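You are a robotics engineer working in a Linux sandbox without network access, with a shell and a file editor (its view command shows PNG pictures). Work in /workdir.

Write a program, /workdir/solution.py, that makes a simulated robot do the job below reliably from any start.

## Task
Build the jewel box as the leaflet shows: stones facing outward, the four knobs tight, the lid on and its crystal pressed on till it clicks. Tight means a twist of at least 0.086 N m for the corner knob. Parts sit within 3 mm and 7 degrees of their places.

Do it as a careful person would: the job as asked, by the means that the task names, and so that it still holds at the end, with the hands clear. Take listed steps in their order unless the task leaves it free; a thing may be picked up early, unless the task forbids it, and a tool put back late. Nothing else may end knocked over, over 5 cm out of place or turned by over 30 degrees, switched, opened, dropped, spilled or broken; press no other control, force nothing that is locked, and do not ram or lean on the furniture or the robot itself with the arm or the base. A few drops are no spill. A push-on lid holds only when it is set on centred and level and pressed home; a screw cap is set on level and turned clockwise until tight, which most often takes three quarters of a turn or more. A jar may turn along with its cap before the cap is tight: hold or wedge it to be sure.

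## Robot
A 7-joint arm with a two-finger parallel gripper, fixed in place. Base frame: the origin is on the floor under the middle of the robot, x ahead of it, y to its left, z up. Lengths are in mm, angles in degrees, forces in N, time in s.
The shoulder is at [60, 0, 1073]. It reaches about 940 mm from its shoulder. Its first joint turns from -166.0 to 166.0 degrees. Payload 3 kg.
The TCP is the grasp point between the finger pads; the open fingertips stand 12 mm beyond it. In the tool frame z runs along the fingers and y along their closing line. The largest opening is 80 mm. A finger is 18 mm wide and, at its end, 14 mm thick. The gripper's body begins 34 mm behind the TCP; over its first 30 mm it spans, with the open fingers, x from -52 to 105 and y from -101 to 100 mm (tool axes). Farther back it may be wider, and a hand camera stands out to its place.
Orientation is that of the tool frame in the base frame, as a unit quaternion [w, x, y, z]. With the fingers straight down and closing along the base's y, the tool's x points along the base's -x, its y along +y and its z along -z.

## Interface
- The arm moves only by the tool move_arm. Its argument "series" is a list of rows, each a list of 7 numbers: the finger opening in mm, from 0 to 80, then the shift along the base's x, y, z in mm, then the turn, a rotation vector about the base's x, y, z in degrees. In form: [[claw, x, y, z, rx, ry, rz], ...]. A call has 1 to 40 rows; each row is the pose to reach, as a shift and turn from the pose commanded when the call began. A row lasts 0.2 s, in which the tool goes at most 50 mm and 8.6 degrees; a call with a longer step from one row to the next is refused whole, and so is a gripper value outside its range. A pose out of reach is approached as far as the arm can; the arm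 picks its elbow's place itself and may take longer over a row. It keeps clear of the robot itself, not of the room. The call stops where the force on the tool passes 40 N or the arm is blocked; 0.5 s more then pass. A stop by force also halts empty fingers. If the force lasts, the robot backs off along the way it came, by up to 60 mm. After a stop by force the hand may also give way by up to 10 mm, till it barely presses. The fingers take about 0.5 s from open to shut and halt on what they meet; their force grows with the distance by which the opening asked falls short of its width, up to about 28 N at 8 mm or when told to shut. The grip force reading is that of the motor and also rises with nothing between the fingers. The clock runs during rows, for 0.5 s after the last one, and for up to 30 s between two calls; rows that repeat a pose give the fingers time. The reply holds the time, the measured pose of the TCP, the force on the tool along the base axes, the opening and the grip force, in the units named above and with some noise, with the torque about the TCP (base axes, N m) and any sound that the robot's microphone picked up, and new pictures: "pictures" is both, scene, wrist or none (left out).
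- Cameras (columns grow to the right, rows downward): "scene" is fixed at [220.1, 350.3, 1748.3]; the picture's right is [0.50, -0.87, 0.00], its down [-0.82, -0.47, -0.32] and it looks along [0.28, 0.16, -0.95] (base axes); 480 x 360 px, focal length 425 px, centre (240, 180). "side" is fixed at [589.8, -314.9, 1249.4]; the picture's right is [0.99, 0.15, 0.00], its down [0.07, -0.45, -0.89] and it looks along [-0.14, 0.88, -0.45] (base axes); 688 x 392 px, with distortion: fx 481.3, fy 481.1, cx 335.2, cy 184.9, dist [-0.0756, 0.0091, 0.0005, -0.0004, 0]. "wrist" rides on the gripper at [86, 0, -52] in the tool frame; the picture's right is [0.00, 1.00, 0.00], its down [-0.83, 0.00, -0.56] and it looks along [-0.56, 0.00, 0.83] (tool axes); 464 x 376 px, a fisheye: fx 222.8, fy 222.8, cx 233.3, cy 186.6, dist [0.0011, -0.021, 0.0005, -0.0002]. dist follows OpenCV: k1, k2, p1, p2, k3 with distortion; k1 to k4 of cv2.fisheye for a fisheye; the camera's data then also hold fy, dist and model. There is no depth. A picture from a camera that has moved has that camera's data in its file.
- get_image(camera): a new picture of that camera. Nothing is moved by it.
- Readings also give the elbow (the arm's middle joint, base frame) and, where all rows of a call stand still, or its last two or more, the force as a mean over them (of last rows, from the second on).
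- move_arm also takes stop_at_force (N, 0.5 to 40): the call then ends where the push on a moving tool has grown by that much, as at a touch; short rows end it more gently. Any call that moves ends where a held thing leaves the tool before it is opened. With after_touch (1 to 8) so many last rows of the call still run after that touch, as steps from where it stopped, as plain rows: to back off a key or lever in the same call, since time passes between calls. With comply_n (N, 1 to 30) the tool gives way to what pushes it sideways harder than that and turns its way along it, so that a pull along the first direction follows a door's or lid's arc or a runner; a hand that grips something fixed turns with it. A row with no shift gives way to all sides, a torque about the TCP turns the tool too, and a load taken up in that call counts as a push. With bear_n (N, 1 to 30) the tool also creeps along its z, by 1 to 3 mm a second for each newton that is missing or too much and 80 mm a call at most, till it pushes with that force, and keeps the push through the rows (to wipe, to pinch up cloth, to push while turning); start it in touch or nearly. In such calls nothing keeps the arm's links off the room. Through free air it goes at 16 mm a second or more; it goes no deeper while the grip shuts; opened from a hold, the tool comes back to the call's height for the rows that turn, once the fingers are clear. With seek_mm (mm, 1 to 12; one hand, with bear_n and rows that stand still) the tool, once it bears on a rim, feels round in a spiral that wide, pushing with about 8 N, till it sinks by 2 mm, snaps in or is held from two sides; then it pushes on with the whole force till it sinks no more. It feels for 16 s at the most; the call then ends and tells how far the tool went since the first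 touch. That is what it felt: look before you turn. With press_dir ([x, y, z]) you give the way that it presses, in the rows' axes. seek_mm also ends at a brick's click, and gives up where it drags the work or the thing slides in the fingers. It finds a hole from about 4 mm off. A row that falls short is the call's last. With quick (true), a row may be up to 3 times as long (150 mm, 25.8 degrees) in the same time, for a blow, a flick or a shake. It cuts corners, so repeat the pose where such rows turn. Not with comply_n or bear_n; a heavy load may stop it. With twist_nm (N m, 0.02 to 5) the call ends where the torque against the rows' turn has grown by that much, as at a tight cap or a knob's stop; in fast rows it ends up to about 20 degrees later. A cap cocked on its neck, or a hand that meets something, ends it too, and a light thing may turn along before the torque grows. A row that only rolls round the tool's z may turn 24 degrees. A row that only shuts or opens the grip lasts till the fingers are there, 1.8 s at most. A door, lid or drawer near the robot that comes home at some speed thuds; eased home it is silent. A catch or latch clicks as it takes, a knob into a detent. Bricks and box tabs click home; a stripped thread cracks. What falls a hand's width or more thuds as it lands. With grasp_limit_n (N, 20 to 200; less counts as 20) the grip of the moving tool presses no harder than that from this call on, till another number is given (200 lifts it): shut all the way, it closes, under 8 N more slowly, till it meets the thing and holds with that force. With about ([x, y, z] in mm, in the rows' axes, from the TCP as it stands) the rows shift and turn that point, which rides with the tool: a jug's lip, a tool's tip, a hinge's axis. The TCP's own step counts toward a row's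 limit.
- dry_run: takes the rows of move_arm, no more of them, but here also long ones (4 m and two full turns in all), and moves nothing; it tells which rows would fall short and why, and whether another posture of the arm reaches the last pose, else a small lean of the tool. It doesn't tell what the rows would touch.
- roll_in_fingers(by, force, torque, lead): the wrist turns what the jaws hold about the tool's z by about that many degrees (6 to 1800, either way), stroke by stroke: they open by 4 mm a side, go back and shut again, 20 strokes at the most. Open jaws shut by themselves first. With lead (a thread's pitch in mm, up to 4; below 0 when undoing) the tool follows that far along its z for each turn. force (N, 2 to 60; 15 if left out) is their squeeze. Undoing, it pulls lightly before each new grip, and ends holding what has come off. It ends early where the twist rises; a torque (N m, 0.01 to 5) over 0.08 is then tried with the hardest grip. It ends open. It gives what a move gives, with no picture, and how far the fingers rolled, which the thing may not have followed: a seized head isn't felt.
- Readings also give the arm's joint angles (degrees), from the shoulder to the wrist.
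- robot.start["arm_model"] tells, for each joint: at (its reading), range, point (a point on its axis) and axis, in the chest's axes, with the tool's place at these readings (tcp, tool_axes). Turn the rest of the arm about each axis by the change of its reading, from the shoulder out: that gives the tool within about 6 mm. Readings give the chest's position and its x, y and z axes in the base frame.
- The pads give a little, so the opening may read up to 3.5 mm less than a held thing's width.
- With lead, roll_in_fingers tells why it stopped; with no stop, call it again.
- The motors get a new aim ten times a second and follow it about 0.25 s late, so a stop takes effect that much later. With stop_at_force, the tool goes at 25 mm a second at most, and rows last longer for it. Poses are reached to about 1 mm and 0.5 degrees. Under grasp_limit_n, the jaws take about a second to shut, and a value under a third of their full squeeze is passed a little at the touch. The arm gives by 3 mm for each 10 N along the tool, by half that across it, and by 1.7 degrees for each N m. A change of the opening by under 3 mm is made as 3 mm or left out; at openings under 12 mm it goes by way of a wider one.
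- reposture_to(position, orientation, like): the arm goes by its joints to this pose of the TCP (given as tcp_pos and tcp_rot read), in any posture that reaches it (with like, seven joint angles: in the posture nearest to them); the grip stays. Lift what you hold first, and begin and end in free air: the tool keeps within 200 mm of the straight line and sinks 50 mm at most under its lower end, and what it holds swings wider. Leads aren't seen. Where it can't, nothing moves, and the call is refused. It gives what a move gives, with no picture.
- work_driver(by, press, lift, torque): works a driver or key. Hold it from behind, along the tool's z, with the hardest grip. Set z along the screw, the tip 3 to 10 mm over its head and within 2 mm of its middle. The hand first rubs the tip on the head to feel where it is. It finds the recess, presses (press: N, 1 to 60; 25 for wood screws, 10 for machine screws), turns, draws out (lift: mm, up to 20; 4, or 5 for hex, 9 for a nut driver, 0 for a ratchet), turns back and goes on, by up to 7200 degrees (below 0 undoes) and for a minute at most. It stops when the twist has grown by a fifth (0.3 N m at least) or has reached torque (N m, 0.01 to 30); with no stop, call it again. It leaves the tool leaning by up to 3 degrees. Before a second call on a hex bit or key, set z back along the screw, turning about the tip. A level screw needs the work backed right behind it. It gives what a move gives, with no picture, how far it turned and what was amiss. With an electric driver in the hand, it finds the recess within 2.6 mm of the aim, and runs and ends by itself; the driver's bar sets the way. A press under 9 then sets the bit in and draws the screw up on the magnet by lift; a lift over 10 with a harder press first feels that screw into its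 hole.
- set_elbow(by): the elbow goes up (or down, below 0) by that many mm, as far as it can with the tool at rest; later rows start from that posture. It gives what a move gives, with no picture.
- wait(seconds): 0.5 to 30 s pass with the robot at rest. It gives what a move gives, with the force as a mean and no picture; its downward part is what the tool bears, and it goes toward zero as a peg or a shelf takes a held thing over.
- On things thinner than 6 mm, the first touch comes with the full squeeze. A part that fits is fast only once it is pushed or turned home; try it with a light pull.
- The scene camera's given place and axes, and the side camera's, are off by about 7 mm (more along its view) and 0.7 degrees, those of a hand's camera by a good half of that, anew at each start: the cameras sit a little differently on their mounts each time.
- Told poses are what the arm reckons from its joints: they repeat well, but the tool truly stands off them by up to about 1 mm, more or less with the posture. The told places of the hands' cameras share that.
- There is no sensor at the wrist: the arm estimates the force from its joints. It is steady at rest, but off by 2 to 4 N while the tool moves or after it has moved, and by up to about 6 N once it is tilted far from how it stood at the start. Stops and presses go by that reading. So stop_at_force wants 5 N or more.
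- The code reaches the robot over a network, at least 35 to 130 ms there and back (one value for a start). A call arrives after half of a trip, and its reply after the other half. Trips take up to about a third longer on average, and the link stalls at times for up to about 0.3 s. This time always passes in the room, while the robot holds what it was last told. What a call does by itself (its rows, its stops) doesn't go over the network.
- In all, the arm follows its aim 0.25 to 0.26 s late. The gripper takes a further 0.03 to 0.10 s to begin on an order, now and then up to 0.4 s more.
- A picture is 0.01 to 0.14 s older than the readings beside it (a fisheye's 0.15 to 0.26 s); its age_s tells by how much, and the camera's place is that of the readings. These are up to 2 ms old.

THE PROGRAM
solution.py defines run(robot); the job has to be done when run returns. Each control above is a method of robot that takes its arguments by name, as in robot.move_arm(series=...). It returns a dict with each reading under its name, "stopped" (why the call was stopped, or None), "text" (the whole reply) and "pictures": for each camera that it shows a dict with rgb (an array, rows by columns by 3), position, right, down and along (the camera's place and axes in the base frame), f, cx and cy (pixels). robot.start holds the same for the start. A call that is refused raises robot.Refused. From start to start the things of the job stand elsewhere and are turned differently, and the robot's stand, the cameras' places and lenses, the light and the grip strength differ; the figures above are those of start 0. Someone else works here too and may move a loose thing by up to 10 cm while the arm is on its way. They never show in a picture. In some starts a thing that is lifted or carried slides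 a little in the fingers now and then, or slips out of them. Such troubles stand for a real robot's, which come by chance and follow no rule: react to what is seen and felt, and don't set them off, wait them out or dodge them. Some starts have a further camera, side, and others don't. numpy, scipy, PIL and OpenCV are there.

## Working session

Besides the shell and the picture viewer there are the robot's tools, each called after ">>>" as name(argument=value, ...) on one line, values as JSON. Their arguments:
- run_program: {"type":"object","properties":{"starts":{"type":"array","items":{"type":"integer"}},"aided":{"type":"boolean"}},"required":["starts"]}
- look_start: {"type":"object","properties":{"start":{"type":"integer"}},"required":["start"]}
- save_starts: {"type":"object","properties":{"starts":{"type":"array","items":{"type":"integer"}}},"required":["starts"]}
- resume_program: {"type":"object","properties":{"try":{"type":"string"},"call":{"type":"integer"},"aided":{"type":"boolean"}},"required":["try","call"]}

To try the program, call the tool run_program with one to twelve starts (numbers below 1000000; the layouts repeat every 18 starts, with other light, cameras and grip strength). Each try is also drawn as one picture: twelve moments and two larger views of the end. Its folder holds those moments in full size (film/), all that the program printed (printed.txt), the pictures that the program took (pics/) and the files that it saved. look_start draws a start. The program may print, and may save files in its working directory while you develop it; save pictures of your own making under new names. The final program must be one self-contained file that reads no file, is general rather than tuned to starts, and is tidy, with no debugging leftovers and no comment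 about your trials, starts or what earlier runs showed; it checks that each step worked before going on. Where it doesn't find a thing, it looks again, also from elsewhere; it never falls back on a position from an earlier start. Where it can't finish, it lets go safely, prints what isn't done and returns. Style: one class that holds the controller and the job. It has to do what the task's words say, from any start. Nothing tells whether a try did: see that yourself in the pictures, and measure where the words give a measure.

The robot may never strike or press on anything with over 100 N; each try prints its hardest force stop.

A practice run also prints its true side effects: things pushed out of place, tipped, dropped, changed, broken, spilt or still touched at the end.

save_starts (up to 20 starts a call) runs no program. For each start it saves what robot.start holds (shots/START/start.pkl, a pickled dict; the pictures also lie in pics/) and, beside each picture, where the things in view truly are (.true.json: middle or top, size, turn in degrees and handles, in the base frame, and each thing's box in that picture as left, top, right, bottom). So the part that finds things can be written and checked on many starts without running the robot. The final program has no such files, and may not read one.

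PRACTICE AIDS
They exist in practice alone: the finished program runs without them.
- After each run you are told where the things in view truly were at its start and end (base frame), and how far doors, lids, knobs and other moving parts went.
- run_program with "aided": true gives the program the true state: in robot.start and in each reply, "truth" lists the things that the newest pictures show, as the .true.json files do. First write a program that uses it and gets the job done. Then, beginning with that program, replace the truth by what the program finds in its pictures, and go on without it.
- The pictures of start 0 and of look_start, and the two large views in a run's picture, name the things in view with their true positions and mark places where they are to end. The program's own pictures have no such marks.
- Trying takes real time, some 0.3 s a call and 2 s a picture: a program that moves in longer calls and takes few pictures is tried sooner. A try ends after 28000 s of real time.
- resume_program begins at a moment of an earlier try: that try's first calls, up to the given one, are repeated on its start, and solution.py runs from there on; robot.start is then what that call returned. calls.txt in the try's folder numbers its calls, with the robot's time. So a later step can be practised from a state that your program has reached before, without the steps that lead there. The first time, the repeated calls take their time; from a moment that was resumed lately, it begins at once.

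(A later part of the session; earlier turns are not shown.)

```bash
cd /workdir; cat > lst.py <<'E'
import pickle,json,glob,numpy as np
for i in range(18):
  s=pickle.load(open(f'shots/{i}/start.pkl','rb'))
  T={}
  for f in glob.glob(f'shots/{i}/pics/*.true.json'):
    for t in json.load(open(f))['things']: T[(t['name'],tuple(t['centre']))]=t
  fr=[t for t in T.values() if t['name']=='top frame'][0]
  a=np.radians(fr['yaw']);R=np.array([[np.cos(a),np.sin(a)],[-np.sin(a),np.cos(a)]])
  print('==',i,s['tcp_pos'],s['joint angles'],'chest',s['chest position'],list(s['pictures']),'frame',fr['centre'],fr['yaw'])
  for t in T.values():
    if 'panel' in t['name'] or 'divider' in t['name'] or 'frame' in t['name']:
      if i>1 and t['yaw']==fr['yaw'] and t['tilt']==0: continue
    loc=R@(np.array(t['centre'][:2])-fr['centre'][:2])
    print('  ',t['name'],t['centre'],'loc',loc.round(),'yaw',t['yaw'],'rel',(t['yaw']-fr['yaw']+180)%360-180,'tilt',t['tilt'],t['foot_top_z'],'r=%d'%np.hypot(t['centre'][0]-60,t['centre'][1]), {k:v for k,v in t.items() if k not in('name','centre','size','yaw','tilt','foot_top_z','box')} or '')
E
python3 lst.py
```

```text
== 0 [218.0, 359.8, 1095.8] [65.4, -28.5, 0.8, 143.5, 0.4, 64.9, 65.8] chest [0.1, 0.1, 1073.1] ['scene', 'wrist', 'side'] frame [726.0, 378.0, 763.0] -44.0
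   marble base [531.0, 544.0, 791.0] loc [-256.  -16.] yaw -145.0 rel -101.0 tilt 0 [748.0, 834.0] r=719 
   corner post [613.0, 471.0, 776.0] loc [-146.  -12.] yaw 47.0 rel 91.0 tilt 0 [748.0, 804.0] r=726 
   corner post [562.0, 353.0, 776.0] loc [-101. -132.] yaw 106.0 rel 150.0 tilt 0 [748.0, 804.0] r=613 
   corner post [476.0, 423.0, 776.0] loc [-211. -141.] yaw -133.0 rel -89.0 tilt 0 [748.0, 804.0] r=593 
   corner post [742.0, 240.0, 750.0] loc [107. -88.] yaw 171.0 rel -145.0 tilt 90 [740.0, 760.0] r=722 
   long panel [282.0, 572.0, 776.0] loc [-454. -169.] yaw -44.0 rel 0.0 tilt 0 [748.0, 803.0] r=613 
   short panel [248.0, 731.0, 776.0] loc [-589.  -78.] yaw -44.0 rel 0.0 tilt 0 [748.0, 803.0] r=754 
   long panel [345.0, 637.0, 776.0] loc [-454.  -78.] yaw -44.0 rel 0.0 tilt 0 [748.0, 803.0] r=697 
   short panel [311.0, 796.0, 776.0] loc [-589.   12.] yaw -44.0 rel 0.0 tilt 0 [748.0, 803.0] r=834 
   long divider [408.0, 701.0, 770.0] loc [-453.   11.] yaw -44.0 rel 0.0 tilt 0 [748.0, 792.0] r=782 
   short divider [186.0, 667.0, 770.0] loc [-589. -167.] yaw -44.0 rel 0.0 tilt 0 [748.0, 792.0] r=678 
   jewel box lid [373.0, 446.0, 762.0] loc [-301. -196.] yaw -64.0 rel -20.0 tilt 0 [748.0, 776.0] r=544 
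   top frame [726.0, 378.0, 763.0] loc [0. 0.] yaw -44.0 rel 0.0 tilt 0 [760.0, 766.0] r=765 
   corner knob [634.0, 318.0, 758.0] loc [ -24. -107.] yaw 12.0 rel 56.0 tilt 0 [748.0, 768.0] r=656 
   corner knob [677.0, 291.0, 758.0] loc [ 25. -97.] yaw -36.0 rel 8.0 tilt 0 [748.0, 768.0] r=682 
   corner knob [462.0, 290.0, 750.0] loc [-129. -247.] yaw 106.0 rel 150.0 tilt 180 [740.0, 760.0] r=495 
== 1 [391.7, -29.0, 1098.6] [-0.6, -40.8, -3.9, 151.7, -2.7, 69.0, -2.5] chest [-0.0, -0.1, 1073.3] ['scene', 'wrist', 'side'] frame [642.0, 157.0, 763.0] -42.0
   marble base [429.0, 350.0, 791.0] loc [-287.    1.] yaw -42.0 rel 0.0 tilt 0 [748.0, 834.0] r=508 
   corner post [555.0, 250.0, 776.0] loc [-127.   11.] yaw 107.0 rel 149.0 tilt 0 [748.0, 804.0] r=554 
   corner post [600.0, 29.0, 776.0] loc [  54. -123.] yaw 48.0 rel 90.0 tilt 0 [748.0, 804.0] r=540 
   corner post [404.0, 95.0, 776.0] loc [-135. -205.] yaw -161.0 rel -119.0 tilt 0 [748.0, 804.0] r=356 
   corner post [497.0, 89.0, 776.0] loc [ -62. -148.] yaw 95.0 rel 137.0 tilt 0 [748.0, 804.0] r=445 
   long panel [193.0, 335.0, 776.0] loc [-453. -168.] yaw -42.0 rel 0.0 tilt 0 [748.0, 803.0] r=360 
   short panel [153.0, 493.0, 776.0] loc [-588.  -78.] yaw -42.0 rel 0.0 tilt 0 [748.0, 803.0] r=501 
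   long panel [253.0, 402.0, 776.0] loc [-453.  -78.] yaw -42.0 rel 0.0 tilt 0 [748.0, 803.0] r=445 
   short panel [214.0, 559.0, 776.0] loc [-587.   12.] yaw -42.0 rel 0.0 tilt 0 [748.0, 803.0] r=579 
   long divider [314.0, 468.0, 770.0] loc [-452.   12.] yaw -42.0 rel 0.0 tilt 0 [748.0, 792.0] r=532 
   short divider [93.0, 426.0, 770.0] loc [-588. -167.] yaw -42.0 rel 0.0 tilt 0 [748.0, 792.0] r=427 
   jewel box lid [307.0, 264.0, 762.0] loc [-321. -145.] yaw -57.0 rel -15.0 tilt 0 [748.0, 776.0] r=361 
   top frame [642.0, 157.0, 763.0] loc [0. 0.] yaw -42.0 rel 0.0 tilt 0 [760.0, 766.0] r=602 
   corner knob [383.0, 215.0, 758.0] loc [-231. -130.] yaw -130.0 rel -88.0 tilt 0 [748.0, 768.0] r=388 
   corner knob [566.0, 326.0, 758.0] loc [-170.   75.] yaw -104.0 rel -62.0 tilt 0 [748.0, 768.0] r=601 
   corner knob [561.0, -9.0, 758.0] loc [  51. -178.] yaw 170.0 rel -148.0 tilt 0 [748.0, 768.0] r=501 
== 2 [63.8, 514.8, 994.3] [86.5, -0.1, 3.1, 130.9, 0.1, 49.2, 89.5] chest [-0.1, 0.2, 1073.0] ['scene', 'wrist', 'side'] frame [528.0, 272.0, 763.0] -44.0
   marble base [321.0, 473.0, 791.0] loc [-289.    1.] yaw -44.0 rel 0.0 tilt 0 [748.0, 834.0] r=540 
   corner post [468.0, 114.0, 776.0] loc [  67. -155.] yaw -144.0 rel -100.0 tilt 0 [748.0, 804.0] r=423 
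   corner post [440.0, 316.0, 776.0] loc [-94. -29.] yaw -111.0 rel -67.0 tilt 0 [748.0, 804.0] r=494 
   corner post [473.0, 405.0, 776.0] loc [-132.   57.] yaw -141.0 rel -97.0 tilt 0 [748.0, 804.0] r=578 
   corner post [460.0, 165.0, 776.0] loc [  25. -124.] yaw 49.0 rel 93.0 tilt 0 [748.0, 804.0] r=432 
   jewel box lid [212.0, 324.0, 762.0] loc [-263. -182.] yaw 46.0 rel 90.0 tilt 0 [748.0, 776.0] r=357 
   corner knob [255.0, 208.0, 749.0] loc [-152. -236.] yaw -42.0 rel 2.0 tilt 90 [736.0, 763.0] r=285 
   corner knob [472.0, 462.0, 749.0] loc [-172.   98.] yaw 150.0 rel -166.0 tilt 90 [738.0, 761.0] r=619 
   corner knob [319.0, 151.0, 749.0] loc [ -66. -232.] yaw -40.0 rel 4.0 tilt 94 [735.0, 764.0] r=299 
== 3 [130.3, 412.7, 1093.8] [78.3, -23.6, 1.8, 139.6, 0.8, 63.9, 79.6] chest [-0.1, -0.1, 1072.8] ['scene', 'wrist', 'side'] frame [703.0, 259.0, 763.0] -44.0
   marble base [496.0, 458.0, 791.0] loc [-287.   -1.] yaw -44.0 rel 0.0 tilt 0 [748.0, 834.0] r=632 
   corner post [656.0, 170.0, 776.0] loc [ 28. -97.] yaw 41.0 rel 85.0 tilt 0 [748.0, 804.0] r=619 
   corner post [618.0, 501.0, 768.0] loc [-229.  115.] yaw 18.0 rel 62.0 tilt 0 [740.0, 796.0] r=749 
   corner post [598.0, 252.0, 776.0] loc [-71. -78.] yaw 53.0 rel 97.0 tilt 0 [748.0, 804.0] r=594 
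   corner post [326.0, 399.0, 776.0] loc [-368. -161.] yaw 37.0 rel 81.0 tilt 0 [748.0, 804.0] r=479 
   jewel box lid [388.0, 293.0, 762.0] loc [-250. -194.] yaw 96.0 rel 140.0 tilt 0 [748.0, 776.0] r=439 
   corner knob [565.0, 511.0, 750.0] loc [-274.   85.] yaw 135.0 rel 179.0 tilt 0 [740.0, 760.0] r=718 
   corner knob [646.0, 131.0, 758.0] loc [  48. -132.] yaw -38.0 rel 6.0 tilt 0 [748.0, 768.0] r=600 
   corner knob [535.0, 245.0, 758.0] loc [-111. -127.] yaw 151.0 rel -165.0 tilt 0 [748.0, 768.0] r=534 
== 4 [264.1, 456.9, 1035.9] [64.3, -5.7, 1.6, 130.7, 0.2, 55.0, 65.8] chest [-0.1, 0.1, 1072.9] ['scene', 'wrist', 'side'] frame [477.0, 291.0, 763.0] -48.0
   marble base [289.0, 462.0, 791.0] loc [-253.  -25.] yaw 43.0 rel 91.0 tilt 0 [748.0, 834.0] r=515 
   corner post [387.0, 131.0, 776.0] loc [  59. -174.] yaw -71.0 rel -23.0 tilt 0 [748.0, 804.0] r=352 
   corner post [224.0, 324.0, 776.0] loc [-194. -166.] yaw 74.0 rel 122.0 tilt 0 [748.0, 804.0] r=363 
   corner post [98.0, 525.0, 776.0] loc [-427. -125.] yaw -171.0 rel -123.0 tilt 0 [748.0, 804.0] r=526 
   corner post [436.0, 423.0, 776.0] loc [-126.   58.] yaw -9.0 rel 39.0 tilt 0 [748.0, 804.0] r=565 
   jewel box lid [173.0, 405.0, 762.0] loc [-288. -150.] yaw -48.0 rel 0.0 tilt 0 [748.0, 776.0] r=420 
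   corner knob [316.0, 575.0, 758.0] loc [-319.   70.] yaw 147.0 rel -165.0 tilt 0 [748.0, 768.0] r=629 
   corner knob [300.0, 200.0, 758.0] loc [ -51. -192.] yaw 82.0 rel 130.0 tilt 0 [748.0, 768.0] r=312 
   corner knob [508.0, 389.0, 750.0] loc [-52.  89.] yaw 101.0 rel 149.0 tilt 0 [740.0, 760.0] r=593 
== 5 [156.3, 460.8, 1086.7] [77.9, -13.9, 0.2, 131.6, 0.1, 62.2, 78.1] chest [0.0, -0.0, 1073.0] ['scene', 'wrist', 'side'] frame [529.0, 251.0, 763.0] -48.0
   marble base [335.0, 464.0, 791.0] loc [-288.   -2.] yaw -48.0 rel 0.0 tilt 0 [748.0, 834.0] r=539 
   corner post [340.0, 91.0, 750.0] loc [  -8. -248.] yaw -61.0 rel -13.0 tilt 90 [740.0, 760.0] r=294 
   corner post [284.0, 279.0, 776.0] loc [-185. -163.] yaw 28.0 rel 76.0 tilt 0 [748.0, 804.0] r=357 
   corner post [180.0, 321.0, 776.0] loc [-286. -213.] yaw -15.0 rel 33.0 tilt 0 [748.0, 804.0] r=342 
   corner post [358.0, 198.0, 776.0] loc [ -75. -163.] yaw -85.0 rel -37.0 tilt 0 [748.0, 804.0] r=357 
   jewel box lid [224.0, 363.0, 762.0] loc [-287. -152.] yaw -48.0 rel 0.0 tilt 0 [748.0, 776.0] r=398 
   corner knob [479.0, 179.0, 758.0] loc [ 20. -85.] yaw -89.0 rel -41.0 tilt 0 [748.0, 768.0] r=455 
   corner knob [432.0, 484.0, 750.0] loc [-238.   84.] yaw 115.0 rel 163.0 tilt 0 [740.0, 760.0] r=610 
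   corner knob [366.0, 128.0, 758.0] loc [ -18. -203.] yaw -132.0 rel -84.0 tilt 0 [748.0, 768.0] r=331 
== 6 [25.0, 514.1, 1037.8] [76.1, -3.6, 17.6, 127.7, 1.3, 55.7, 92.9] chest [-0.0, -0.1, 1073.3] ['scene', 'wrist', 'side'] frame [594.0, 343.0, 763.0] -46.0
   marble base [394.0, 573.0, 791.0] loc [-304.   16.] yaw -51.0 rel -5.0 tilt 0 [748.0, 834.0] r=663 
   corner post [230.0, 550.0, 776.0] loc [-402. -118.] yaw -173.0 rel -127.0 tilt 0 [748.0, 804.0] r=575 
   corner post [516.0, 484.0, 776.0] loc [-156.   42.] yaw -171.0 rel -125.0 tilt 0 [748.0, 804.0] r=664 
   corner post [413.0, 260.0, 776.0] loc [ -66. -188.] yaw -80.0 rel -34.0 tilt 0 [748.0, 804.0] r=438 
   corner post [300.0, 523.0, 776.0] loc [-334.  -86.] yaw 7.0 rel 53.0 tilt 0 [748.0, 804.0] r=575 
   jewel box lid [297.0, 354.0, 762.0] loc [-214. -206.] yaw -106.0 rel -60.0 tilt 0 [748.0, 776.0] r=426 
   corner knob [177.0, 452.0, 750.0] loc [-368. -224.] yaw 29.0 rel 75.0 tilt 0 [740.0, 760.0] r=466 
   corner knob [508.0, 304.0, 758.0] loc [-32. -89.] yaw -10.0 rel 36.0 tilt 0 [748.0, 768.0] r=541 
   corner knob [333.0, 671.0, 758.0] loc [-417.   40.] yaw -102.0 rel -56.0 tilt 0 [748.0, 768.0] r=724 
== 7 [364.4, 422.2, 1060.2] [53.0, -3.9, 1.2, 124.9, 0.1, 59.0, 54.1] chest [-0.1, -0.2, 1073.0] ['scene', 'wrist', 'side'] frame [582.0, 422.0, 763.0] -45.0
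   marble base [378.0, 626.0, 791.0] loc [-288.    0.] yaw -45.0 rel 0.0 tilt 0 [748.0, 834.0] r=702 
   corner post [516.0, 560.0, 776.0] loc [-144.   51.] yaw -153.0 rel -108.0 tilt 0 [748.0, 804.0] r=722 
   corner post [603.0, 261.0, 768.0] loc [129. -99.] yaw -87.0 rel -42.0 tilt 0 [740.0, 796.0] r=602 
   corner post [191.0, 644.0, 776.0] loc [-433. -120.] yaw 125.0 rel 170.0 tilt 0 [748.0, 804.0] r=657 
   corner post [667.0, 505.0, 750.0] loc [  1. 119.] yaw 85.0 rel 130.0 tilt 90 [740.0, 760.0] r=789 
   jewel box lid [99.0, 585.0, 760.0] loc [-457. -226.] yaw -46.0 rel -1.0 tilt 12 [739.0, 781.0] r=586 
   corner knob [507.0, 278.0, 758.0] loc [  49. -155.] yaw 86.0 rel 131.0 tilt 0 [748.0, 768.0] r=526 
   corner knob [431.0, 235.0, 750.0] loc [  25. -239.] yaw -20.0 rel 25.0 tilt 117 [735.0, 765.0] r=439 
   corner knob [285.0, 674.0, 758.0] loc [-388.  -32.] yaw -156.0 rel -111.0 tilt 0 [748.0, 768.0] r=710 
== 8 [-32.7, 453.2, 1042.5] [45.4, -21.4, 53.5, 136.4, 20.2, 58.3, 86.0] chest [0.1, 0.1, 1073.0] ['scene', 'wrist', 'side'] frame [547.0, 246.0, 763.0] -45.0
   marble base [343.0, 449.0, 791.0] loc [-288.   -1.] yaw -45.0 rel 0.0 tilt 0 [748.0, 834.0] r=530 
   corner post [339.0, 246.0, 776.0] loc [-147. -147.] yaw 23.0 rel 68.0 tilt 0 [748.0, 804.0] r=371 
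   corner post [451.0, 349.0, 776.0] loc [-141.    5.] yaw 73.0 rel 118.0 tilt 0 [748.0, 804.0] r=524 
   corner post [404.0, 194.0, 776.0] loc [ -64. -138.] yaw 148.0 rel -167.0 tilt 0 [748.0, 804.0] r=394 
   corner post [307.0, 365.0, 776.0] loc [-254.  -86.] yaw -14.0 rel 31.0 tilt 0 [748.0, 804.0] r=440 
   jewel box lid [341.0, 125.0, 759.0] loc [ -60. -231.] yaw 129.0 rel 174.0 tilt 10 [739.0, 780.0] r=307 
   corner knob [105.0, 368.0, 750.0] loc [-399. -226.] yaw 93.0 rel 138.0 tilt 0 [740.0, 760.0] r=370 
   corner knob [229.0, 231.0, 749.0] loc [-214. -235.] yaw 157.0 rel -158.0 tilt 90 [738.0, 761.0] r=286 
   corner knob [560.0, 73.0, 749.0] loc [ 132. -113.] yaw 56.0 rel 101.0 tilt 90 [738.0, 761.0] r=505 
== 9 [286.6, 403.7, 1042.9] [60.1, -12.6, 0.6, 137.1, 0.1, 55.5, 60.6] chest [-0.0, 0.0, 1073.1] ['scene', 'wrist', 'side'] frame [686.0, 258.0, 763.0] -45.0
   marble base [511.0, 449.0, 791.0] loc [-259.   11.] yaw 70.0 rel 115.0 tilt 0 [748.0, 834.0] r=636 
   corner post [476.0, 287.0, 776.0] loc [-169. -128.] yaw -150.0 rel -105.0 tilt 0 [748.0, 804.0] r=505 
   corner post [654.0, 68.0, 750.0] loc [ 112. -157.] yaw 43.0 rel 88.0 tilt 90 [740.0, 760.0] r=597 
   corner post [302.0, 580.0, 776.0] loc [-499.  -44.] yaw -3.0 rel 42.0 tilt 0 [748.0, 804.0] r=628 
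   corner post [516.0, 211.0, 776.0] loc [ -87. -153.] yaw -167.0 rel -122.0 tilt 0 [748.0, 804.0] r=502 
   jewel box lid [349.0, 347.0, 762.0] loc [-301. -175.] yaw -108.0 rel -63.0 tilt 0 [748.0, 776.0] r=451 
   corner knob [385.0, 223.0, 749.0] loc [-188. -238.] yaw -71.0 rel -26.0 tilt 90 [738.0, 761.0] r=394 
   corner knob [653.0, 167.0, 758.0] loc [ 41. -88.] yaw -35.0 rel 10.0 tilt 0 [748.0, 768.0] r=616 
   corner knob [544.0, 133.0, 758.0] loc [ -12. -189.] yaw -55.0 rel -10.0 tilt 0 [748.0, 768.0] r=501 
== 10 [60.2, 462.1, 1013.8] [62.3, -11.7, 27.3, 139.4, 6.8, 51.2, 84.8] chest [0.1, -0.1, 1072.8] ['scene', 'wrist', 'side'] frame [642.0, 309.0, 763.0] -46.0
   marble base [468.0, 483.0, 791.0] loc [-246.   -4.] yaw -129.0 rel -83.0 tilt 0 [748.0, 834.0] r=632 
   corner post [327.0, 510.0, 776.0] loc [-363.  -87.] yaw 155.0 rel -159.0 tilt 0 [748.0, 804.0] r=575 
   corner post [515.0, 307.0, 776.0] loc [-87. -93.] yaw 16.0 rel 62.0 tilt 0 [748.0, 804.0] r=548 
   corner post [485.0, 263.0, 776.0] loc [ -76. -145.] yaw 73.0 rel 119.0 tilt 0 [748.0, 804.0] r=499 
   corner post [596.0, 105.0, 768.0] loc [ 115. -175.] yaw 110.0 rel 156.0 tilt 0 [740.0, 796.0] r=546 
   jewel box lid [291.0, 418.0, 762.0] loc [-322. -177.] yaw -47.0 rel -1.0 tilt 0 [748.0, 776.0] r=477 
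   corner knob [430.0, 201.0, 750.0] loc [ -70. -228.] yaw -58.0 rel -12.0 tilt 0 [740.0, 760.0] r=421 
   corner knob [487.0, 146.0, 751.0] loc [  10. -225.] yaw -92.0 rel -46.0 tilt 50 [736.0, 767.0] r=451 
   corner knob [589.0, 437.0, 758.0] loc [-129.   51.] yaw -49.0 rel -3.0 tilt 0 [748.0, 768.0] r=686 
== 11 [509.4, 84.6, 1006.8] [10.1, -10.7, 0.5, 140.9, 0.1, 49.7, 10.6] chest [0.1, 0.0, 1073.0] ['scene', 'wrist', 'side'] frame [579.0, 239.0, 763.0] -43.0
   marble base [368.0, 435.0, 791.0] loc [-288.   -1.] yaw -43.0 rel 0.0 tilt 0 [748.0, 834.0] r=533 
   corner post [511.0, 100.0, 776.0] loc [  45. -148.] yaw -63.0 rel -20.0 tilt 0 [748.0, 804.0] r=461 
   corner post [477.0, 184.0, 776.0] loc [ -37. -110.] yaw 105.0 rel 148.0 tilt 0 [748.0, 804.0] r=455 
   corner post [313.0, 581.0, 776.0] loc [-428.   69.] yaw 163.0 rel -154.0 tilt 0 [748.0, 804.0] r=633 
   corner post [434.0, 89.0, 776.0] loc [  -4. -209.] yaw 144.0 rel -173.0 tilt 0 [748.0, 804.0] r=384 
   jewel box lid [174.0, 313.0, 761.0] loc [-347. -222.] yaw 50.0 rel 93.0 tilt 9 [739.0, 783.0] r=333 
   corner knob [367.0, 239.0, 758.0] loc [-155. -145.] yaw -88.0 rel -45.0 tilt 0 [748.0, 768.0] r=389 
   corner knob [240.0, 283.0, 758.0] loc [-278. -199.] yaw -4.0 rel 39.0 tilt 0 [748.0, 768.0] r=335 
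   corner knob [567.0, 122.0, 758.0] loc [ 71. -94.] yaw -89.0 rel -46.0 tilt 0 [748.0, 768.0] r=521 
== 12 [393.8, 283.7, 1065.5] [39.2, -18.5, 1.1, 139.4, 0.4, 59.0, 40.1] chest [0.0, -0.1, 1072.9] ['scene', 'wrist', 'side'] frame [723.0, 281.0, 763.0] -45.0
   marble base [535.0, 509.0, 791.0] loc [-294.   28.] yaw -125.0 rel -80.0 tilt 0 [748.0, 834.0] r=696 
   corner post [476.0, 224.0, 776.0] loc [-134. -215.] yaw -171.0 rel -126.0 tilt 0 [748.0, 804.0] r=472 
   corner post [472.0, 351.0, 776.0] loc [-227. -128.] yaw -56.0 rel -11.0 tilt 0 [748.0, 804.0] r=541 
   corner post [486.0, 615.0, 776.0] loc [-404.   69.] yaw 1.0 rel 46.0 tilt 0 [748.0, 804.0] r=748 
   corner post [349.0, 334.0, 768.0] loc [-302. -227.] yaw 127.0 rel 172.0 tilt 0 [740.0, 796.0] r=441 
   jewel box lid [401.0, 407.0, 762.0] loc [-317. -139.] yaw -9.0 rel 36.0 tilt 0 [748.0, 776.0] r=530 
   corner knob [624.0, 101.0, 758.0] loc [  57. -197.] yaw -9.0 rel 36.0 tilt 0 [748.0, 768.0] r=572 
   corner knob [426.0, 531.0, 758.0] loc [-387.  -33.] yaw -121.0 rel -76.0 tilt 0 [748.0, 768.0] r=644 
   corner knob [583.0, 258.0, 758.0] loc [ -83. -115.] yaw -81.0 rel -36.0 tilt 0 [748.0, 768.0] r=583 
== 13 [-18.8, 467.2, 1000.9] [34.4, -16.6, 64.1, 137.5, 19.1, 51.5, 85.1] chest [-0.1, -0.0, 1073.1] ['scene', 'wrist', 'side'] frame [511.0, 352.0, 763.0] -45.0
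   marble base [307.0, 555.0, 791.0] loc [-288.   -1.] yaw -45.0 rel 0.0 tilt 0 [748.0, 834.0] r=607 
   corner post [153.0, 526.0, 776.0] loc [-376. -130.] yaw 125.0 rel 170.0 tilt 0 [748.0, 804.0] r=534 
   corner post [403.0, 608.0, 750.0] loc [-257.  105.] yaw 89.0 rel 134.0 tilt 90 [740.0, 760.0] r=698 
   corner post [276.0, 712.0, 768.0] loc [-421.   88.] yaw -18.0 rel 27.0 tilt 0 [740.0, 796.0] r=744 
   corner post [278.0, 402.0, 776.0] loc [-200. -129.] yaw -53.0 rel -8.0 tilt 0 [748.0, 804.0] r=457 
   jewel box lid [382.0, 204.0, 762.0] loc [  13. -196.] yaw 40.0 rel 85.0 tilt 0 [748.0, 776.0] r=381 
   corner knob [131.0, 477.0, 758.0] loc [-357. -180.] yaw -146.0 rel -101.0 tilt 0 [748.0, 768.0] r=482 
   corner knob [201.0, 617.0, 758.0] loc [-407.  -32.] yaw -91.0 rel -46.0 tilt 0 [748.0, 768.0] r=632 
   corner knob [286.0, 258.0, 750.0] loc [ -93. -226.] yaw -116.0 rel -71.0 tilt 0 [740.0, 760.0] r=342 
== 14 [-46.8, 399.5, 1085.6] [72.3, -27.9, 29.7, 140.9, 14.9, 64.5, 92.6] chest [-0.0, -0.1, 1072.9] ['scene', 'wrist', 'side'] frame [537.0, 346.0, 763.0] -45.0
   marble base [340.0, 572.0, 791.0] loc [-299.   21.] yaw 140.0 rel -175.0 tilt 0 [748.0, 834.0] r=636 
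   corner post [293.0, 458.0, 776.0] loc [-252.  -93.] yaw 26.0 rel 71.0 tilt 0 [748.0, 804.0] r=513 
   corner post [257.0, 258.0, 750.0] loc [-136. -260.] yaw 151.0 rel -164.0 tilt 90 [740.0, 760.0] r=324 
   corner post [443.0, 384.0, 776.0] loc [-93. -40.] yaw -32.0 rel 13.0 tilt 0 [748.0, 804.0] r=542 
   corner post [463.0, 481.0, 776.0] loc [-148.   43.] yaw -139.0 rel -94.0 tilt 0 [748.0, 804.0] r=627 
   jewel box lid [227.0, 400.0, 762.0] loc [-257. -181.] yaw -80.0 rel -35.0 tilt 0 [748.0, 776.0] r=433 
   corner knob [370.0, 366.0, 758.0] loc [-132. -104.] yaw 62.0 rel 107.0 tilt 0 [748.0, 768.0] r=479 
   corner knob [140.0, 549.0, 758.0] loc [-424. -137.] yaw 48.0 rel 93.0 tilt 0 [748.0, 768.0] r=554 
   corner knob [457.0, 207.0, 758.0] loc [  42. -155.] yaw 45.0 rel 90.0 tilt 0 [748.0, 768.0] r=447 
== 15 [167.6, 438.8, 1066.9] [76.1, -16.1, 0.1, 136.8, 0.0, 59.3, 76.1] chest [-0.0, -0.2, 1072.8] ['scene', 'wrist', 'side'] frame [625.0, 361.0, 763.0] -46.0
   marble base [454.0, 575.0, 791.0] loc [-273.   26.] yaw -132.0 rel -86.0 tilt 0 [748.0, 834.0] r=697 
   corner post [597.0, 526.0, 768.0] loc [-138.   94.] yaw 86.0 rel 132.0 tilt 0 [740.0, 796.0] r=751 
   corner post [499.0, 247.0, 776.0] loc [  -6. -170.] yaw 153.0 rel -161.0 tilt 0 [748.0, 804.0] r=503 
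   corner post [340.0, 744.0, 776.0] loc [-473.   61.] yaw -170.0 rel -124.0 tilt 0 [748.0, 804.0] r=794 
   corner post [458.0, 271.0, 776.0] loc [ -51. -183.] yaw 120.0 rel 166.0 tilt 0 [748.0, 804.0] r=481 
   jewel box lid [318.0, 411.0, 762.0] loc [-249. -186.] yaw -134.0 rel -88.0 tilt 0 [748.0, 776.0] r=485 
   corner knob [480.0, 342.0, 758.0] loc [ -87. -118.] yaw 42.0 rel 88.0 tilt 0 [748.0, 768.0] r=541 
   corner knob [511.0, 451.0, 758.0] loc [-144.  -19.] yaw -172.0 rel -126.0 tilt 0 [748.0, 768.0] r=637 
   corner knob [682.0, 429.0, 750.0] loc [-9. 88.] yaw -68.0 rel -22.0 tilt 0 [740.0, 760.0] r=755 
== 16 [245.5, 484.5, 1058.7] [67.7, -4.1, 1.3, 125.3, 0.1, 58.8, 68.8] chest [-0.0, -0.1, 1073.2] ['scene', 'wrist', 'side'] frame [624.0, 273.0, 763.0] -40.0
   marble base [404.0, 458.0, 791.0] loc [-287.    0.] yaw -40.0 rel 0.0 tilt 0 [748.0, 834.0] r=572 
   corner post [560.0, 149.0, 776.0] loc [  31. -136.] yaw 36.0 rel 76.0 tilt 0 [748.0, 804.0] r=521 
   corner post [235.0, 426.0, 776.0] loc [-396. -133.] yaw 45.0 rel 85.0 tilt 0 [748.0, 804.0] r=460 
   corner post [488.0, 381.0, 776.0] loc [-174.   -5.] yaw -91.0 rel -51.0 tilt 0 [748.0, 804.0] r=573 
   corner post [330.0, 593.0, 776.0] loc [-431.   56.] yaw 69.0 rel 109.0 tilt 0 [748.0, 804.0] r=651 
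   jewel box lid [321.0, 372.0, 762.0] loc [-296. -119.] yaw 131.0 rel 171.0 tilt 0 [748.0, 776.0] r=454 
   corner knob [574.0, 399.0, 758.0] loc [-119.   64.] yaw -135.0 rel -95.0 tilt 0 [748.0, 768.0] r=650 
   corner knob [593.0, 186.0, 758.0] loc [ 32. -87.] yaw 58.0 rel 98.0 tilt 0 [748.0, 768.0] r=564 
   corner knob [712.0, 234.0, 750.0] loc [92. 27.] yaw 74.0 rel 114.0 tilt 0 [740.0, 760.0] r=692 
== 17 [448.5, 304.1, 1076.8] [38.0, -9.4, 0.0, 128.4, 0.0, 61.0, 38.0] chest [-0.1, -0.0, 1072.9] ['scene', 'wrist', 'side'] frame [547.0, 316.0, 763.0] -45.0
   marble base [343.0, 520.0, 791.0] loc [-288.    0.] yaw -45.0 rel 0.0 tilt 0 [748.0, 834.0] r=592 
   corner post [518.0, 473.0, 768.0] loc [-132.   91.] yaw 176.0 rel -139.0 tilt 0 [740.0, 796.0] r=658 
   corner post [83.0, 491.0, 776.0] loc [-452. -204.] yaw -121.0 rel -76.0 tilt 0 [748.0, 804.0] r=491 
   corner post [485.0, 430.0, 776.0] loc [-124.   37.] yaw 15.0 rel 60.0 tilt 0 [748.0, 804.0] r=604 
   corner post [283.0, 646.0, 776.0] loc [-420.   47.] yaw 140.0 rel -175.0 tilt 0 [748.0, 804.0] r=683 
   jewel box lid [174.0, 371.0, 761.0] loc [-303. -225.] yaw 162.0 rel -153.0 tilt 9 [739.0, 783.0] r=388 
   corner knob [299.0, 401.0, 758.0] loc [-235. -115.] yaw 117.0 rel 162.0 tilt 0 [748.0, 768.0] r=466 
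   corner knob [500.0, 522.0, 751.0] loc [-179.  112.] yaw 62.0 rel 107.0 tilt 149 [736.0, 765.0] r=682 
   corner knob [483.0, 265.0, 758.0] loc [ -9. -81.] yaw -96.0 rel -51.0 tilt 0 [748.0, 768.0] r=499 
```

>>> look_start(start=2)

```text
time: 0.0
tcp_pos: [63.8, 514.8, 994.3]
tcp_rot: [0.0, 0.0, 1.0, 0.001]
wrist_force: [0.0, 0.0, 0.0]
ft_torque: [0.0, 0.0, 0.0]
opening: 80.0
finger_force: 0.1
joint angles: [86.5, -0.1, 3.1, 130.9, 0.1, 49.2, 89.5]
elbow: [61.1, 82.0, 1389.0]
chest position: [-0.1, 0.2, 1073.0]
chest axes: [[1.0, 0.0, 0.0], [0.0, 1.0, 0.0], [0.0, 0.0, 1.0]]
pictures: runs/002_start2/pics/000_scene.png, runs/002_start2/pics/000_wrist.png, runs/002_start2/pics/000_side.png
```

View /workdir/runs/002_start2/pics/000_side.png

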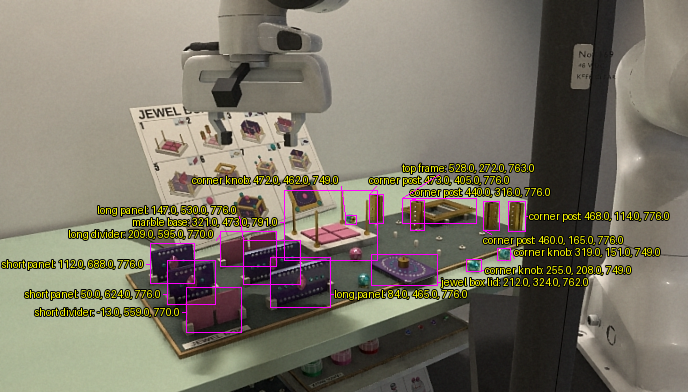

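View /workdir/runs/002_start2/pics/000_wrist.png

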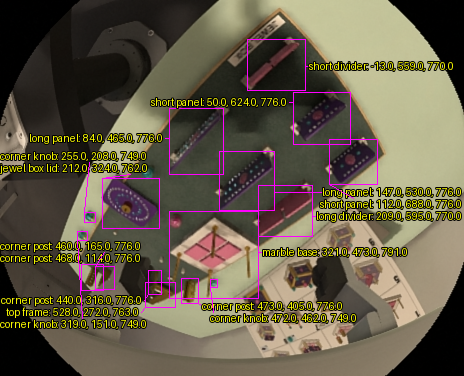

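```bash
cd /workdir; python3 -c "
import cv2,numpy as np,pickle
ims=[cv2.imread(f'shots/{i}/pics/000_side.png') for i in range(18)]
print([i.shape for i in ims])
ims=[cv2.resize(i,(688,392)) for i in ims]
for k in range(3):
    rows=[np.hstack(ims[k*6+r*2:k*6+r*2+2]) for r in range(3)]
    cv2.imwrite(f'v/sides{k}.png',np.vstack(rows))
ims=[cv2.imread(f'shots/{i}/pics/000_wrist.png') for i in range(18)]
print([i.shape for i in ims])
from scipy.spatial.transform import Rotation as Ro
for i in range(18):
  s=pickle.load(open(f'shots/{i}/start.pkl','rb'))
  p=s['pictures']['wrist']
  q=s['tcp_rot'];R=Ro.from_quat([*q[1:],q[0]]).as_matrix()
  print(i,(R.T@(np.array(p['position'])-s['tcp_pos'])).round(1),(R.T@p['along']).round(3),(R.T@p['right']).round(3),p['f'],p['cx'],p['cy'],p['dist'],p['model'],'| scene',s['pictures']['scene']['position'],s['pictures']['scene']['f'])
"
```

```text
[(392, 688, 3), (392, 688, 3), (392, 688, 3), (392, 688, 3), (392, 688, 3), (392, 688, 3), (392, 688, 3), (392, 688, 3), (392, 688, 3), (392, 688, 3), (392, 688, 3), (392, 688, 3), (392, 688, 3), (392, 688, 3), (392, 688, 3), (392, 688, 3), (392, 688, 3), (392, 688, 3)]
[(376, 464, 3), (376, 464, 3), (376, 464, 3), (376, 464, 3), (376, 464, 3), (376, 464, 3), (376, 464, 3), (376, 464, 3), (376, 464, 3), (376, 464, 3), (376, 464, 3), (376, 464, 3), (376, 464, 3), (376, 464, 3), (376, 464, 3), (376, 464, 3), (376, 464, 3), (376, 464, 3)]
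0 [ 86.4  -0.1 -52.2] [-0.562  0.001  0.827] [ 0.  1. -0.] 222.8 233.3 186.6 [ 0.0011 -0.021   0.0005 -0.0002] fisheye | scene [ 220.1  350.3 1748.3] 425.0
1 [ 86.4  -0.1 -51.9] [-0.564 -0.     0.826] [-0.001  1.    -0.   ] 222.8 233.3 186.6 [ 0.0011 -0.021   0.0005 -0.0002] fisheye | scene [   7.3  195.4 1728.8] 481.4
2 [ 86.3  -0.3 -52.3] [-0.561 -0.     0.828] [0.001 1.    0.001] 222.8 233.3 186.6 [ 0.0011 -0.021   0.0005 -0.0002] fisheye | scene [ 283.    46.7 1754.3] 310.9
3 [ 86.5  -0.  -52.1] [-0.563 -0.002  0.827] [-0.002  1.     0.001] 222.8 233.3 186.6 [ 0.0011 -0.021   0.0005 -0.0002] fisheye | scene [ 477.3   72.6 1706.6] 351.7
4 [ 86.4  -0.3 -51.8] [-0.562 -0.     0.827] [0. 1. 0.] 222.8 233.3 186.6 [ 0.0011 -0.021   0.0005 -0.0002] fisheye | scene [ 476.8  578.4 1733. ] 450.3
5 [ 86.1   0.  -51.9] [-0.563 -0.001  0.827] [0.    1.    0.001] 222.8 233.3 186.6 [ 0.0011 -0.021   0.0005 -0.0002] fisheye | scene [ 402.4  641.6 1718.8] 360.2
6 [ 86.1  -0.4 -52.1] [-0.563 -0.     0.827] [0. 1. 0.] 222.8 233.3 186.6 [ 0.0011 -0.021   0.0005 -0.0002] fisheye | scene [ 144.   429.4 1739.8] 464.7
7 [ 86.7  -0.3 -52.1] [-0.564  0.001  0.826] [ 0.001  1.    -0.   ] 222.8 233.3 186.6 [ 0.0011 -0.021   0.0005 -0.0002] fisheye | scene [ 188.5  106.8 2044.8] 494.5
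8 [ 86.6   0.1 -51.6] [-0.561  0.     0.828] [ 0.  1. -0.] 222.8 233.3 186.6 [ 0.0011 -0.021   0.0005 -0.0002] fisheye | scene [  66.6  199.  1743.6] 465.2
9 [ 86.2  -0.2 -52.1] [-0.562 -0.     0.827] [-0.  1.  0.] 222.8 233.3 186.6 [ 0.0011 -0.021   0.0005 -0.0002] fisheye | scene [ 489.   391.1 1794.9] 364.9
10 [ 85.9  -0.1 -51.8] [-0.564  0.001  0.826] [0.002 1.    0.   ] 222.8 233.3 186.6 [ 0.0011 -0.021   0.0005 -0.0002] fisheye | scene [ 195.9  249.  1813.3] 390.5
11 [ 86.2   0.3 -52.2] [-0.561 -0.001  0.828] [-0.003  1.    -0.001] 222.8 233.3 186.6 [ 0.0011 -0.021   0.0005 -0.0002] fisheye | scene [  83.2  310.3 1760.8] 358.2
12 [ 86.5   0.  -51.8] [-0.564  0.002  0.826] [ 0.003  1.    -0.001] 222.8 233.3 186.6 [ 0.0011 -0.021   0.0005 -0.0002] fisheye | scene [ 468.4  642.1 1729.1] 410.8
13 [ 86.5  -0.2 -51.9] [-0.563 -0.     0.826] [-0.002  1.    -0.001] 222.8 233.3 186.6 [ 0.0011 -0.021   0.0005 -0.0002] fisheye | scene [  33.7  406.3 1734.5] 451.6
14 [ 86.    0.4 -52. ] [-0.564  0.001  0.826] [-0.     1.    -0.001] 222.8 233.3 186.6 [ 0.0011 -0.021   0.0005 -0.0002] fisheye | scene [ 112.4  259.3 1719.3] 484.7
15 [ 86.3   0.2 -52. ] [-0.563 -0.     0.827] [-0.001  1.    -0.   ] 222.8 233.3 186.6 [ 0.0011 -0.021   0.0005 -0.0002] fisheye | scene [ 425.5   95.7 1726.9] 356.4
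16 [ 86.6   0.3 -51.7] [-0.563 -0.001  0.826] [-0.001  1.     0.   ] 222.8 233.3 186.6 [ 0.0011 -0.021   0.0005 -0.0002] fisheye | scene [ 229.1  144.9 1731.2] 494.5
17 [ 86.4   0.1 -52.2] [-0.561 -0.003  0.828] [-0.002  1.     0.002] 222.8 233.3 186.6 [ 0.0011 -0.021   0.0005 -0.0002] fisheye | scene [  62.1  436.7 1722. ] 429.4
```

```bash
cd /workdir
cat > xlib.py <<'E'
import numpy as np, pickle, cv2
from scipy.spatial.transform import Rotation as Ro
def Rz(a): return Ro.from_euler('z',a,degrees=True).as_matrix()
def Ry(a): return Ro.from_euler('y',a,degrees=True).as_matrix()
def Rx(a): return Ro.from_euler('x',a,degrees=True).as_matrix()
D=np.diag([-1.,1,-1])
def tool(psi,pitch=0): return Rz(psi)@Ry(pitch)@D
def qR(q): return Ro.from_quat([q[1],q[2],q[3],q[0]]).as_matrix()
class X:
    def __init__(s,robot):
        s.r=robot; s.last=robot.start; s.p=np.array(robot.start['tcp_pos'],float); s.R=qR(robot.start['tcp_rot']); s.g=robot.start['opening']; s.n=0; s.log=[]
        s.g=min(80,s.g)
    def go(s,p=None,R=None,g=None,v=45,w=8,hold=0,**kw):
        p=s.p if p is None else np.array(p,float); R=s.R if R is None else R; g=s.g if g is None else g
        d=p-s.p; rv=Ro.from_matrix(R@s.R.T).as_rotvec(degrees=True)
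        n=int(max(1,np.ceil(np.linalg.norm(d)/v),np.ceil(np.linalg.norm(rv)/w)))
        rows=[[g,*(d*k/n),*(rv*k/n)] for k in range(1,n+1)]
        rows+= [rows[-1]]*hold
        o=s.r.move_arm(series=[[float(x) for x in r] for r in rows],**kw)
        s.last=o; s.g=g
        if o['stopped']:
            print('STOP',o['text']); s.p=np.array(o['tcp_pos'],float); s.R=qR(o['tcp_rot'])
        else: s.p=p; s.R=R
        return o
    def snap(s,name,cam='wrist'):
        o=s.r.get_image(camera=cam); pic=o['pictures'][cam]
        s.log.append(dict(name=name,pic=pic,p=s.last['tcp_pos'],q=s.last['tcp_rot'],j=s.last['joint angles'],opening=s.last['opening'],truth=o.get('truth')))
        cv2.imwrite(f'x_{name}.png',pic['rgb'][:,:,::-1])
        return o
    def save(s): pickle.dump(s.log,open('log.pkl','wb'))
    def look(s,target,psi,dist,pitch=0,**kw):
        R=tool(psi,pitch); cam=np.array(target)-R@np.array([-.563,0,.827])*dist
        return s.go(cam-R@np.array([86.3,0,-52]),R,**kw)
E
cat > mk.sh <<'E'
#!/bin/bash
cat xlib.py $1 > solution.py
E
chmod +x mk.sh
cat > e1.py <<'E'
def run(robot):
    x=X(robot); T=robot.start['truth']
    print(type(T), T)
    if isinstance(T,dict): T=T.get('things',T)
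    def f(n,k=0): return np.array([t for t in T if t['name']==n][k]['centre'])
    b=f('marble base')
    o=x.look(b,45,260,hold=1); print(o['text'],x.p); o=x.snap('base_far'); print(o.keys(),o['text'])
    x.look(b+[0,0,-25],35,190,pitch=34,hold=1); x.snap('base_top'); print(x.last['text'],x.p)
    x.look(b+[0,0,-25],35,185,pitch=0,hold=1); x.snap('base_obl')
    x.go(x.p+[0,0,100])
    for n,k,d in [('corner post',1,125),('corner knob',0,135),('top frame',0,150),('jewel box lid',0,140),('long panel',0,150),('short panel',0,150),('long divider',0,150),('short divider',0,150),('corner post',3,130),('corner knob',2,130)]:
        c=f(n,k)
        R=tool(46); p=c-R@np.array([0,0,0.]); 
        x.go([c[0],c[1],930],R)
        x.look(c,46,d+10,hold=1); x.snap(n.replace(' ','')+str(k)+'_obl'); print(n,x.p,x.last['tcp_pos'])
        x.go(x.p+[0,0,40])
        x.look(c,46,d+25,pitch=34,hold=1); x.snap(n.replace(' ','')+str(k)+'_top')
        x.go(x.p+[0,0,60])
    x.go([500,500,1000],tool(46))
    x.look([660,650,880],62,230,pitch=-25,hold=1); x.snap('leaflet')
    x.save()
E
./mk.sh e1.py
```

```text
(no output)
```

>>> run_program(starts=[0], aided=true)

```text
start 0: the program ran to its end; ended at 84 s after 80 calls; force stops 0; side effects: none; picture: runs/003_start0/film.png
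truly, at the start (base frame, mm): marble base middle [531.0, 544.0, 791.0], turned -145.0 degrees; corner post middle [613.0, 471.0, 776.0], turned 47.0 degrees; corner post middle [562.0, 353.0, 776.0], turned 106.0 degrees; corner post middle [476.0, 423.0, 776.0], turned -133.0 degrees; corner post middle [742.0, 240.0, 750.0], turned 171.0 degrees; long panel middle [282.0, 572.0, 776.0], turned -44.0 degrees; short panel middle [248.0, 731.0, 776.0], turned -44.0 degrees; long panel middle [345.0, 637.0, 776.0], turned -44.0 degrees; short panel middle [311.0, 796.0, 776.0], turned -44.0 degrees; long divider middle [408.0, 701.0, 770.0], turned -44.0 degrees; short divider middle [186.0, 667.0, 770.0], turned -44.0 degrees; jewel box lid middle [373.0, 446.0, 762.0], turned -64.0 degrees; top frame middle [726.0, 378.0, 763.0], turned -44.0 degrees; corner knob middle [634.0, 318.0, 758.0], turned 12.0 degrees; corner knob middle [677.0, 291.0, 758.0], turned -36.0 degrees; corner knob middle [462.0, 290.0, 750.0], turned 106.0 degrees
truly, at the end (base frame, mm): marble base middle [531.0, 544.0, 791.0], turned -145.0 degrees; corner post middle [613.0, 471.0, 776.0], turned 47.0 degrees; corner post middle [562.0, 353.0, 776.0], turned 106.0 degrees; corner post middle [476.0, 423.0, 776.0], turned -133.0 degrees; corner post middle [742.0, 240.0, 750.0], turned 171.0 degrees; long panel middle [282.0, 572.0, 776.0], turned -44.0 degrees; short panel middle [248.0, 731.0, 776.0], turned -44.0 degrees; long panel middle [345.0, 637.0, 776.0], turned -44.0 degrees; short panel middle [311.0, 796.0, 776.0], turned -44.0 degrees; long divider middle [408.0, 701.0, 770.0], turned -44.0 degrees; short divider middle [186.0, 667.0, 770.0], turned -44.0 degrees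; jewel box lid middle [373.0, 446.0, 762.0], turned -64.0 degrees; top frame middle [726.0, 378.0, 763.0], turned -44.0 degrees; corner knob middle [634.0, 318.0, 758.0], turned 12.0 degrees; corner knob middle [677.0, 291.0, 758.0], turned -36.0 degrees; corner knob middle [462.0, 290.0, 750.0], turned 106.0 degrees
e': [100.0, 70.0, 28.0], 'yaw': -64.0, 'tilt': 0, 'foot_top_z': [748.0, 776.0]}, {'name': 'top frame', 'centre': [726.0, 378.0, 763.0], 'size': [132.0, 102.0, 6.0], 'yaw': -44.0, 'tilt': 0, 'foot_top_z': [760.0, 766.0]}, {'name': 'corner knob', 'centre': [634.0, 318.0, 758.0], 'size': [19.0, 19.0, 20.0], 'yaw': 12.0, 'tilt': 0, 'foot_top_z': [748.0, 768.0]}, {'name': 'corner knob', 'centre': [677.0, 291.0, 758.0], 'size': [19.0, 19.0, 20.0], 'yaw': -36.0, 'tilt': 0, 'foot_top_z': [748.0, 768.0]}, {'name': 'corner knob', 'centre': [462.0, 290.0, 750.0], 'size': [19.0, 19.0, 20.0], 'yaw': 106.0, 'tilt': 180, 'foot_top_z': [740.0, 760.0]}]
time: 2.4
tcp_pos: [488.6, 501.0, 953.5]
tcp_rot: [0.0, -0.384, 0.923, 0.001]
wrist_force: [-0.1, -0.7, 0.2]
ft_torque: [0.03, 0.01, -0.12]
opening: 80.0
finger_force: 0.0
joint angles: [56.6, 26.3, -8.1, 100.1, 4.6, 53.9, 1.4]
elbow: [187.2, 170.9, 1320.0]
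joints allow a turn about the tool's z of: [140.0, -240.0]
chest position: [0.2, 0.1, 1073.1]
chest axes: [[1.0, 0.0, 0.0], [0.0, 1.0, 0.0], [0.0, 0.0, 1.0]] [488.51702459 501.51702459 954.02      ]
dict_keys(['stopped', 'text', 'taken', 'truth', 'pictures']) taken
time: 4.2
tcp_pos: [537.6, 543.8, 896.5]
tcp_rot: [-0.18, -0.327, 0.926, -0.058]
wrist_force: [-0.2, 2.8, -0.9]
ft_torque: [-0.42, 0.18, -0.13]
opening: 80.0
finger_force: 0.0
joint angles: [49.2, 69.6, -5.4, 30.5, 8.6, 101.6, 7.6]
elbow: [278.0, 241.0, 1106.1]
out of reach, approached as far as the arm can: row 4 (row 4: the arm is stretched; short by 21.0 mm and 6.0 degrees)
joints allow a turn about the tool's z of: [110.0, -220.0]
chest position: [0.1, 0.1, 1073.1]
chest axes: [[1.0, 0.0, 0.0], [0.0, 1.0, 0.0], [0.0, 0.0, 1.0]] [565.11911069 567.8904585  864.71523732]
corner post [569.15150792 360.40560324 835.645     ] [541.9, 335.9, 867.3]
corner knob [637.2405813  321.35572017 825.915     ] [609.1, 297.5, 857.2]
top frame [723.37419136 375.28089555 843.32      ] [695.9, 351.0, 875.2]
jewel box lid [374.28511799 447.33077863 834.05      ] [337.3, 413.8, 844.6]
long panel [279.37419136 569.28089555 856.32      ] [242.2, 535.6, 867.1]
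short panel [245.37419136 728.28089555 856.32      ] [207.0, 694.8, 866.9]
long divider [405.37419136 698.28089555 850.32      ] [367.7, 664.5, 860.9]
short divider [183.37419136 664.28089555 850.32      ] [140.7, 625.2, 854.1]
corner post [747.19604461 245.38066171 813.78      ] [705.3, 206.2, 818.4]
corner knob [467.19604461 295.38066171 813.78      ] [426.0, 256.2, 818.2]
```

```bash
cd /workdir; ls runs/003_start0 runs/003_start0/pics | head -80; head -20 runs/003_start0/calls.txt; cat > mont.py <<'E'
import sys,cv2,numpy as np
out=sys.argv[1]; cols=int(sys.argv[2]); sc=float(sys.argv[3]); ims=[]
for f in sys.argv[4:]:
    crop=None
    if '@' in f: f,c=f.split('@'); crop=list(map(int,c.split(',')))
    im=cv2.imread(f)
    if crop: im=im[crop[1]:crop[3],crop[0]:crop[2]]
    im=cv2.resize(im,None,fx=sc,fy=sc,interpolation=cv2.INTER_CUBIC if sc>=1 else cv2.INTER_AREA)
    cv2.putText(im,f.split('/')[-1][:-4],(3,12),0,.45,(0,255,255),1); ims.append(im)
h=max(i.shape[0] for i in ims); w=max(i.shape[1] for i in ims)
ims=[cv2.copyMakeBorder(i,0,h-i.shape[0],0,w-i.shape[1],0) for i in ims]
while len(ims)%cols: ims.append(np.zeros_like(ims[0]))
cv2.imwrite(out,np.vstack([np.hstack(ims[i:i+cols]) for i in range(0,len(ims),cols)]))
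E
cd runs/003_start0; python3 ../../mont.py ../../v/a.png 2 1.7 x_base_far.png x_base_top.png x_base_obl.png x_leaflet.png
```

```text
runs/003_start0:
calls.txt
film
film.png
log.pkl
pics
printed.txt
solution.py
x_base_far.png
x_base_obl.png
x_base_top.png
x_cornerknob0_obl.png
x_cornerknob0_top.png
x_cornerknob2_obl.png
x_cornerknob2_top.png
x_cornerpost1_obl.png
x_cornerpost1_top.png
x_cornerpost3_obl.png
x_cornerpost3_top.png
x_jewelboxlid0_obl.png
x_jewelboxlid0_top.png
x_leaflet.png
x_longdivider0_obl.png
x_longdivider0_top.png
x_longpanel0_obl.png
x_longpanel0_top.png
x_shortdivider0_obl.png
x_shortdivider0_top.png
x_shortpanel0_obl.png
x_shortpanel0_top.png
x_topframe0_obl.png
x_topframe0_top.png

runs/003_start0/pics:
000_scene.json
000_scene.png
000_side.json
000_side.png
000_wrist.json
000_wrist.png
002_wrist.json
002_wrist.png
004_wrist.json
004_wrist.png
007_wrist.json
007_wrist.png
011_wrist.json
011_wrist.png
015_wrist.json
015_wrist.png
019_wrist.json
019_wrist.png
023_wrist.json
023_wrist.png
027_wrist.json
027_wrist.png
031_wrist.json
031_wrist.png
036_wrist.json
036_wrist.png
039_wrist.json
039_wrist.png
044_wrist.json
044_wrist.png
047_wrist.json
047_wrist.png
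052_wrist.json
052_wrist.png
056_wrist.json
056_wrist.png
060_wrist.json
060_wrist.png
064_wrist.json
064_wrist.png
068_wrist.json
068_wrist.png
072_wrist.json
072_wrist.png
077_wrist.json
077_wrist.png
1 2.4 s move_arm
2 2.4 s get_image
3 4.2 s move_arm
4 4.2 s get_image
5 6.3 s move_arm
6 6.3 s get_image
7 7.5 s move_arm
8 9.1 s move_arm
9 10.4 s move_arm
10 10.5 s get_image
11 11.2 s move_arm
12 13.0 s move_arm
13 13.1 s get_image
14 14.0 s move_arm
15 15.7 s move_arm
16 17.1 s move_arm
17 17.1 s get_image
18 17.9 s move_arm
19 19.6 s move_arm
20 19.7 s get_image
```

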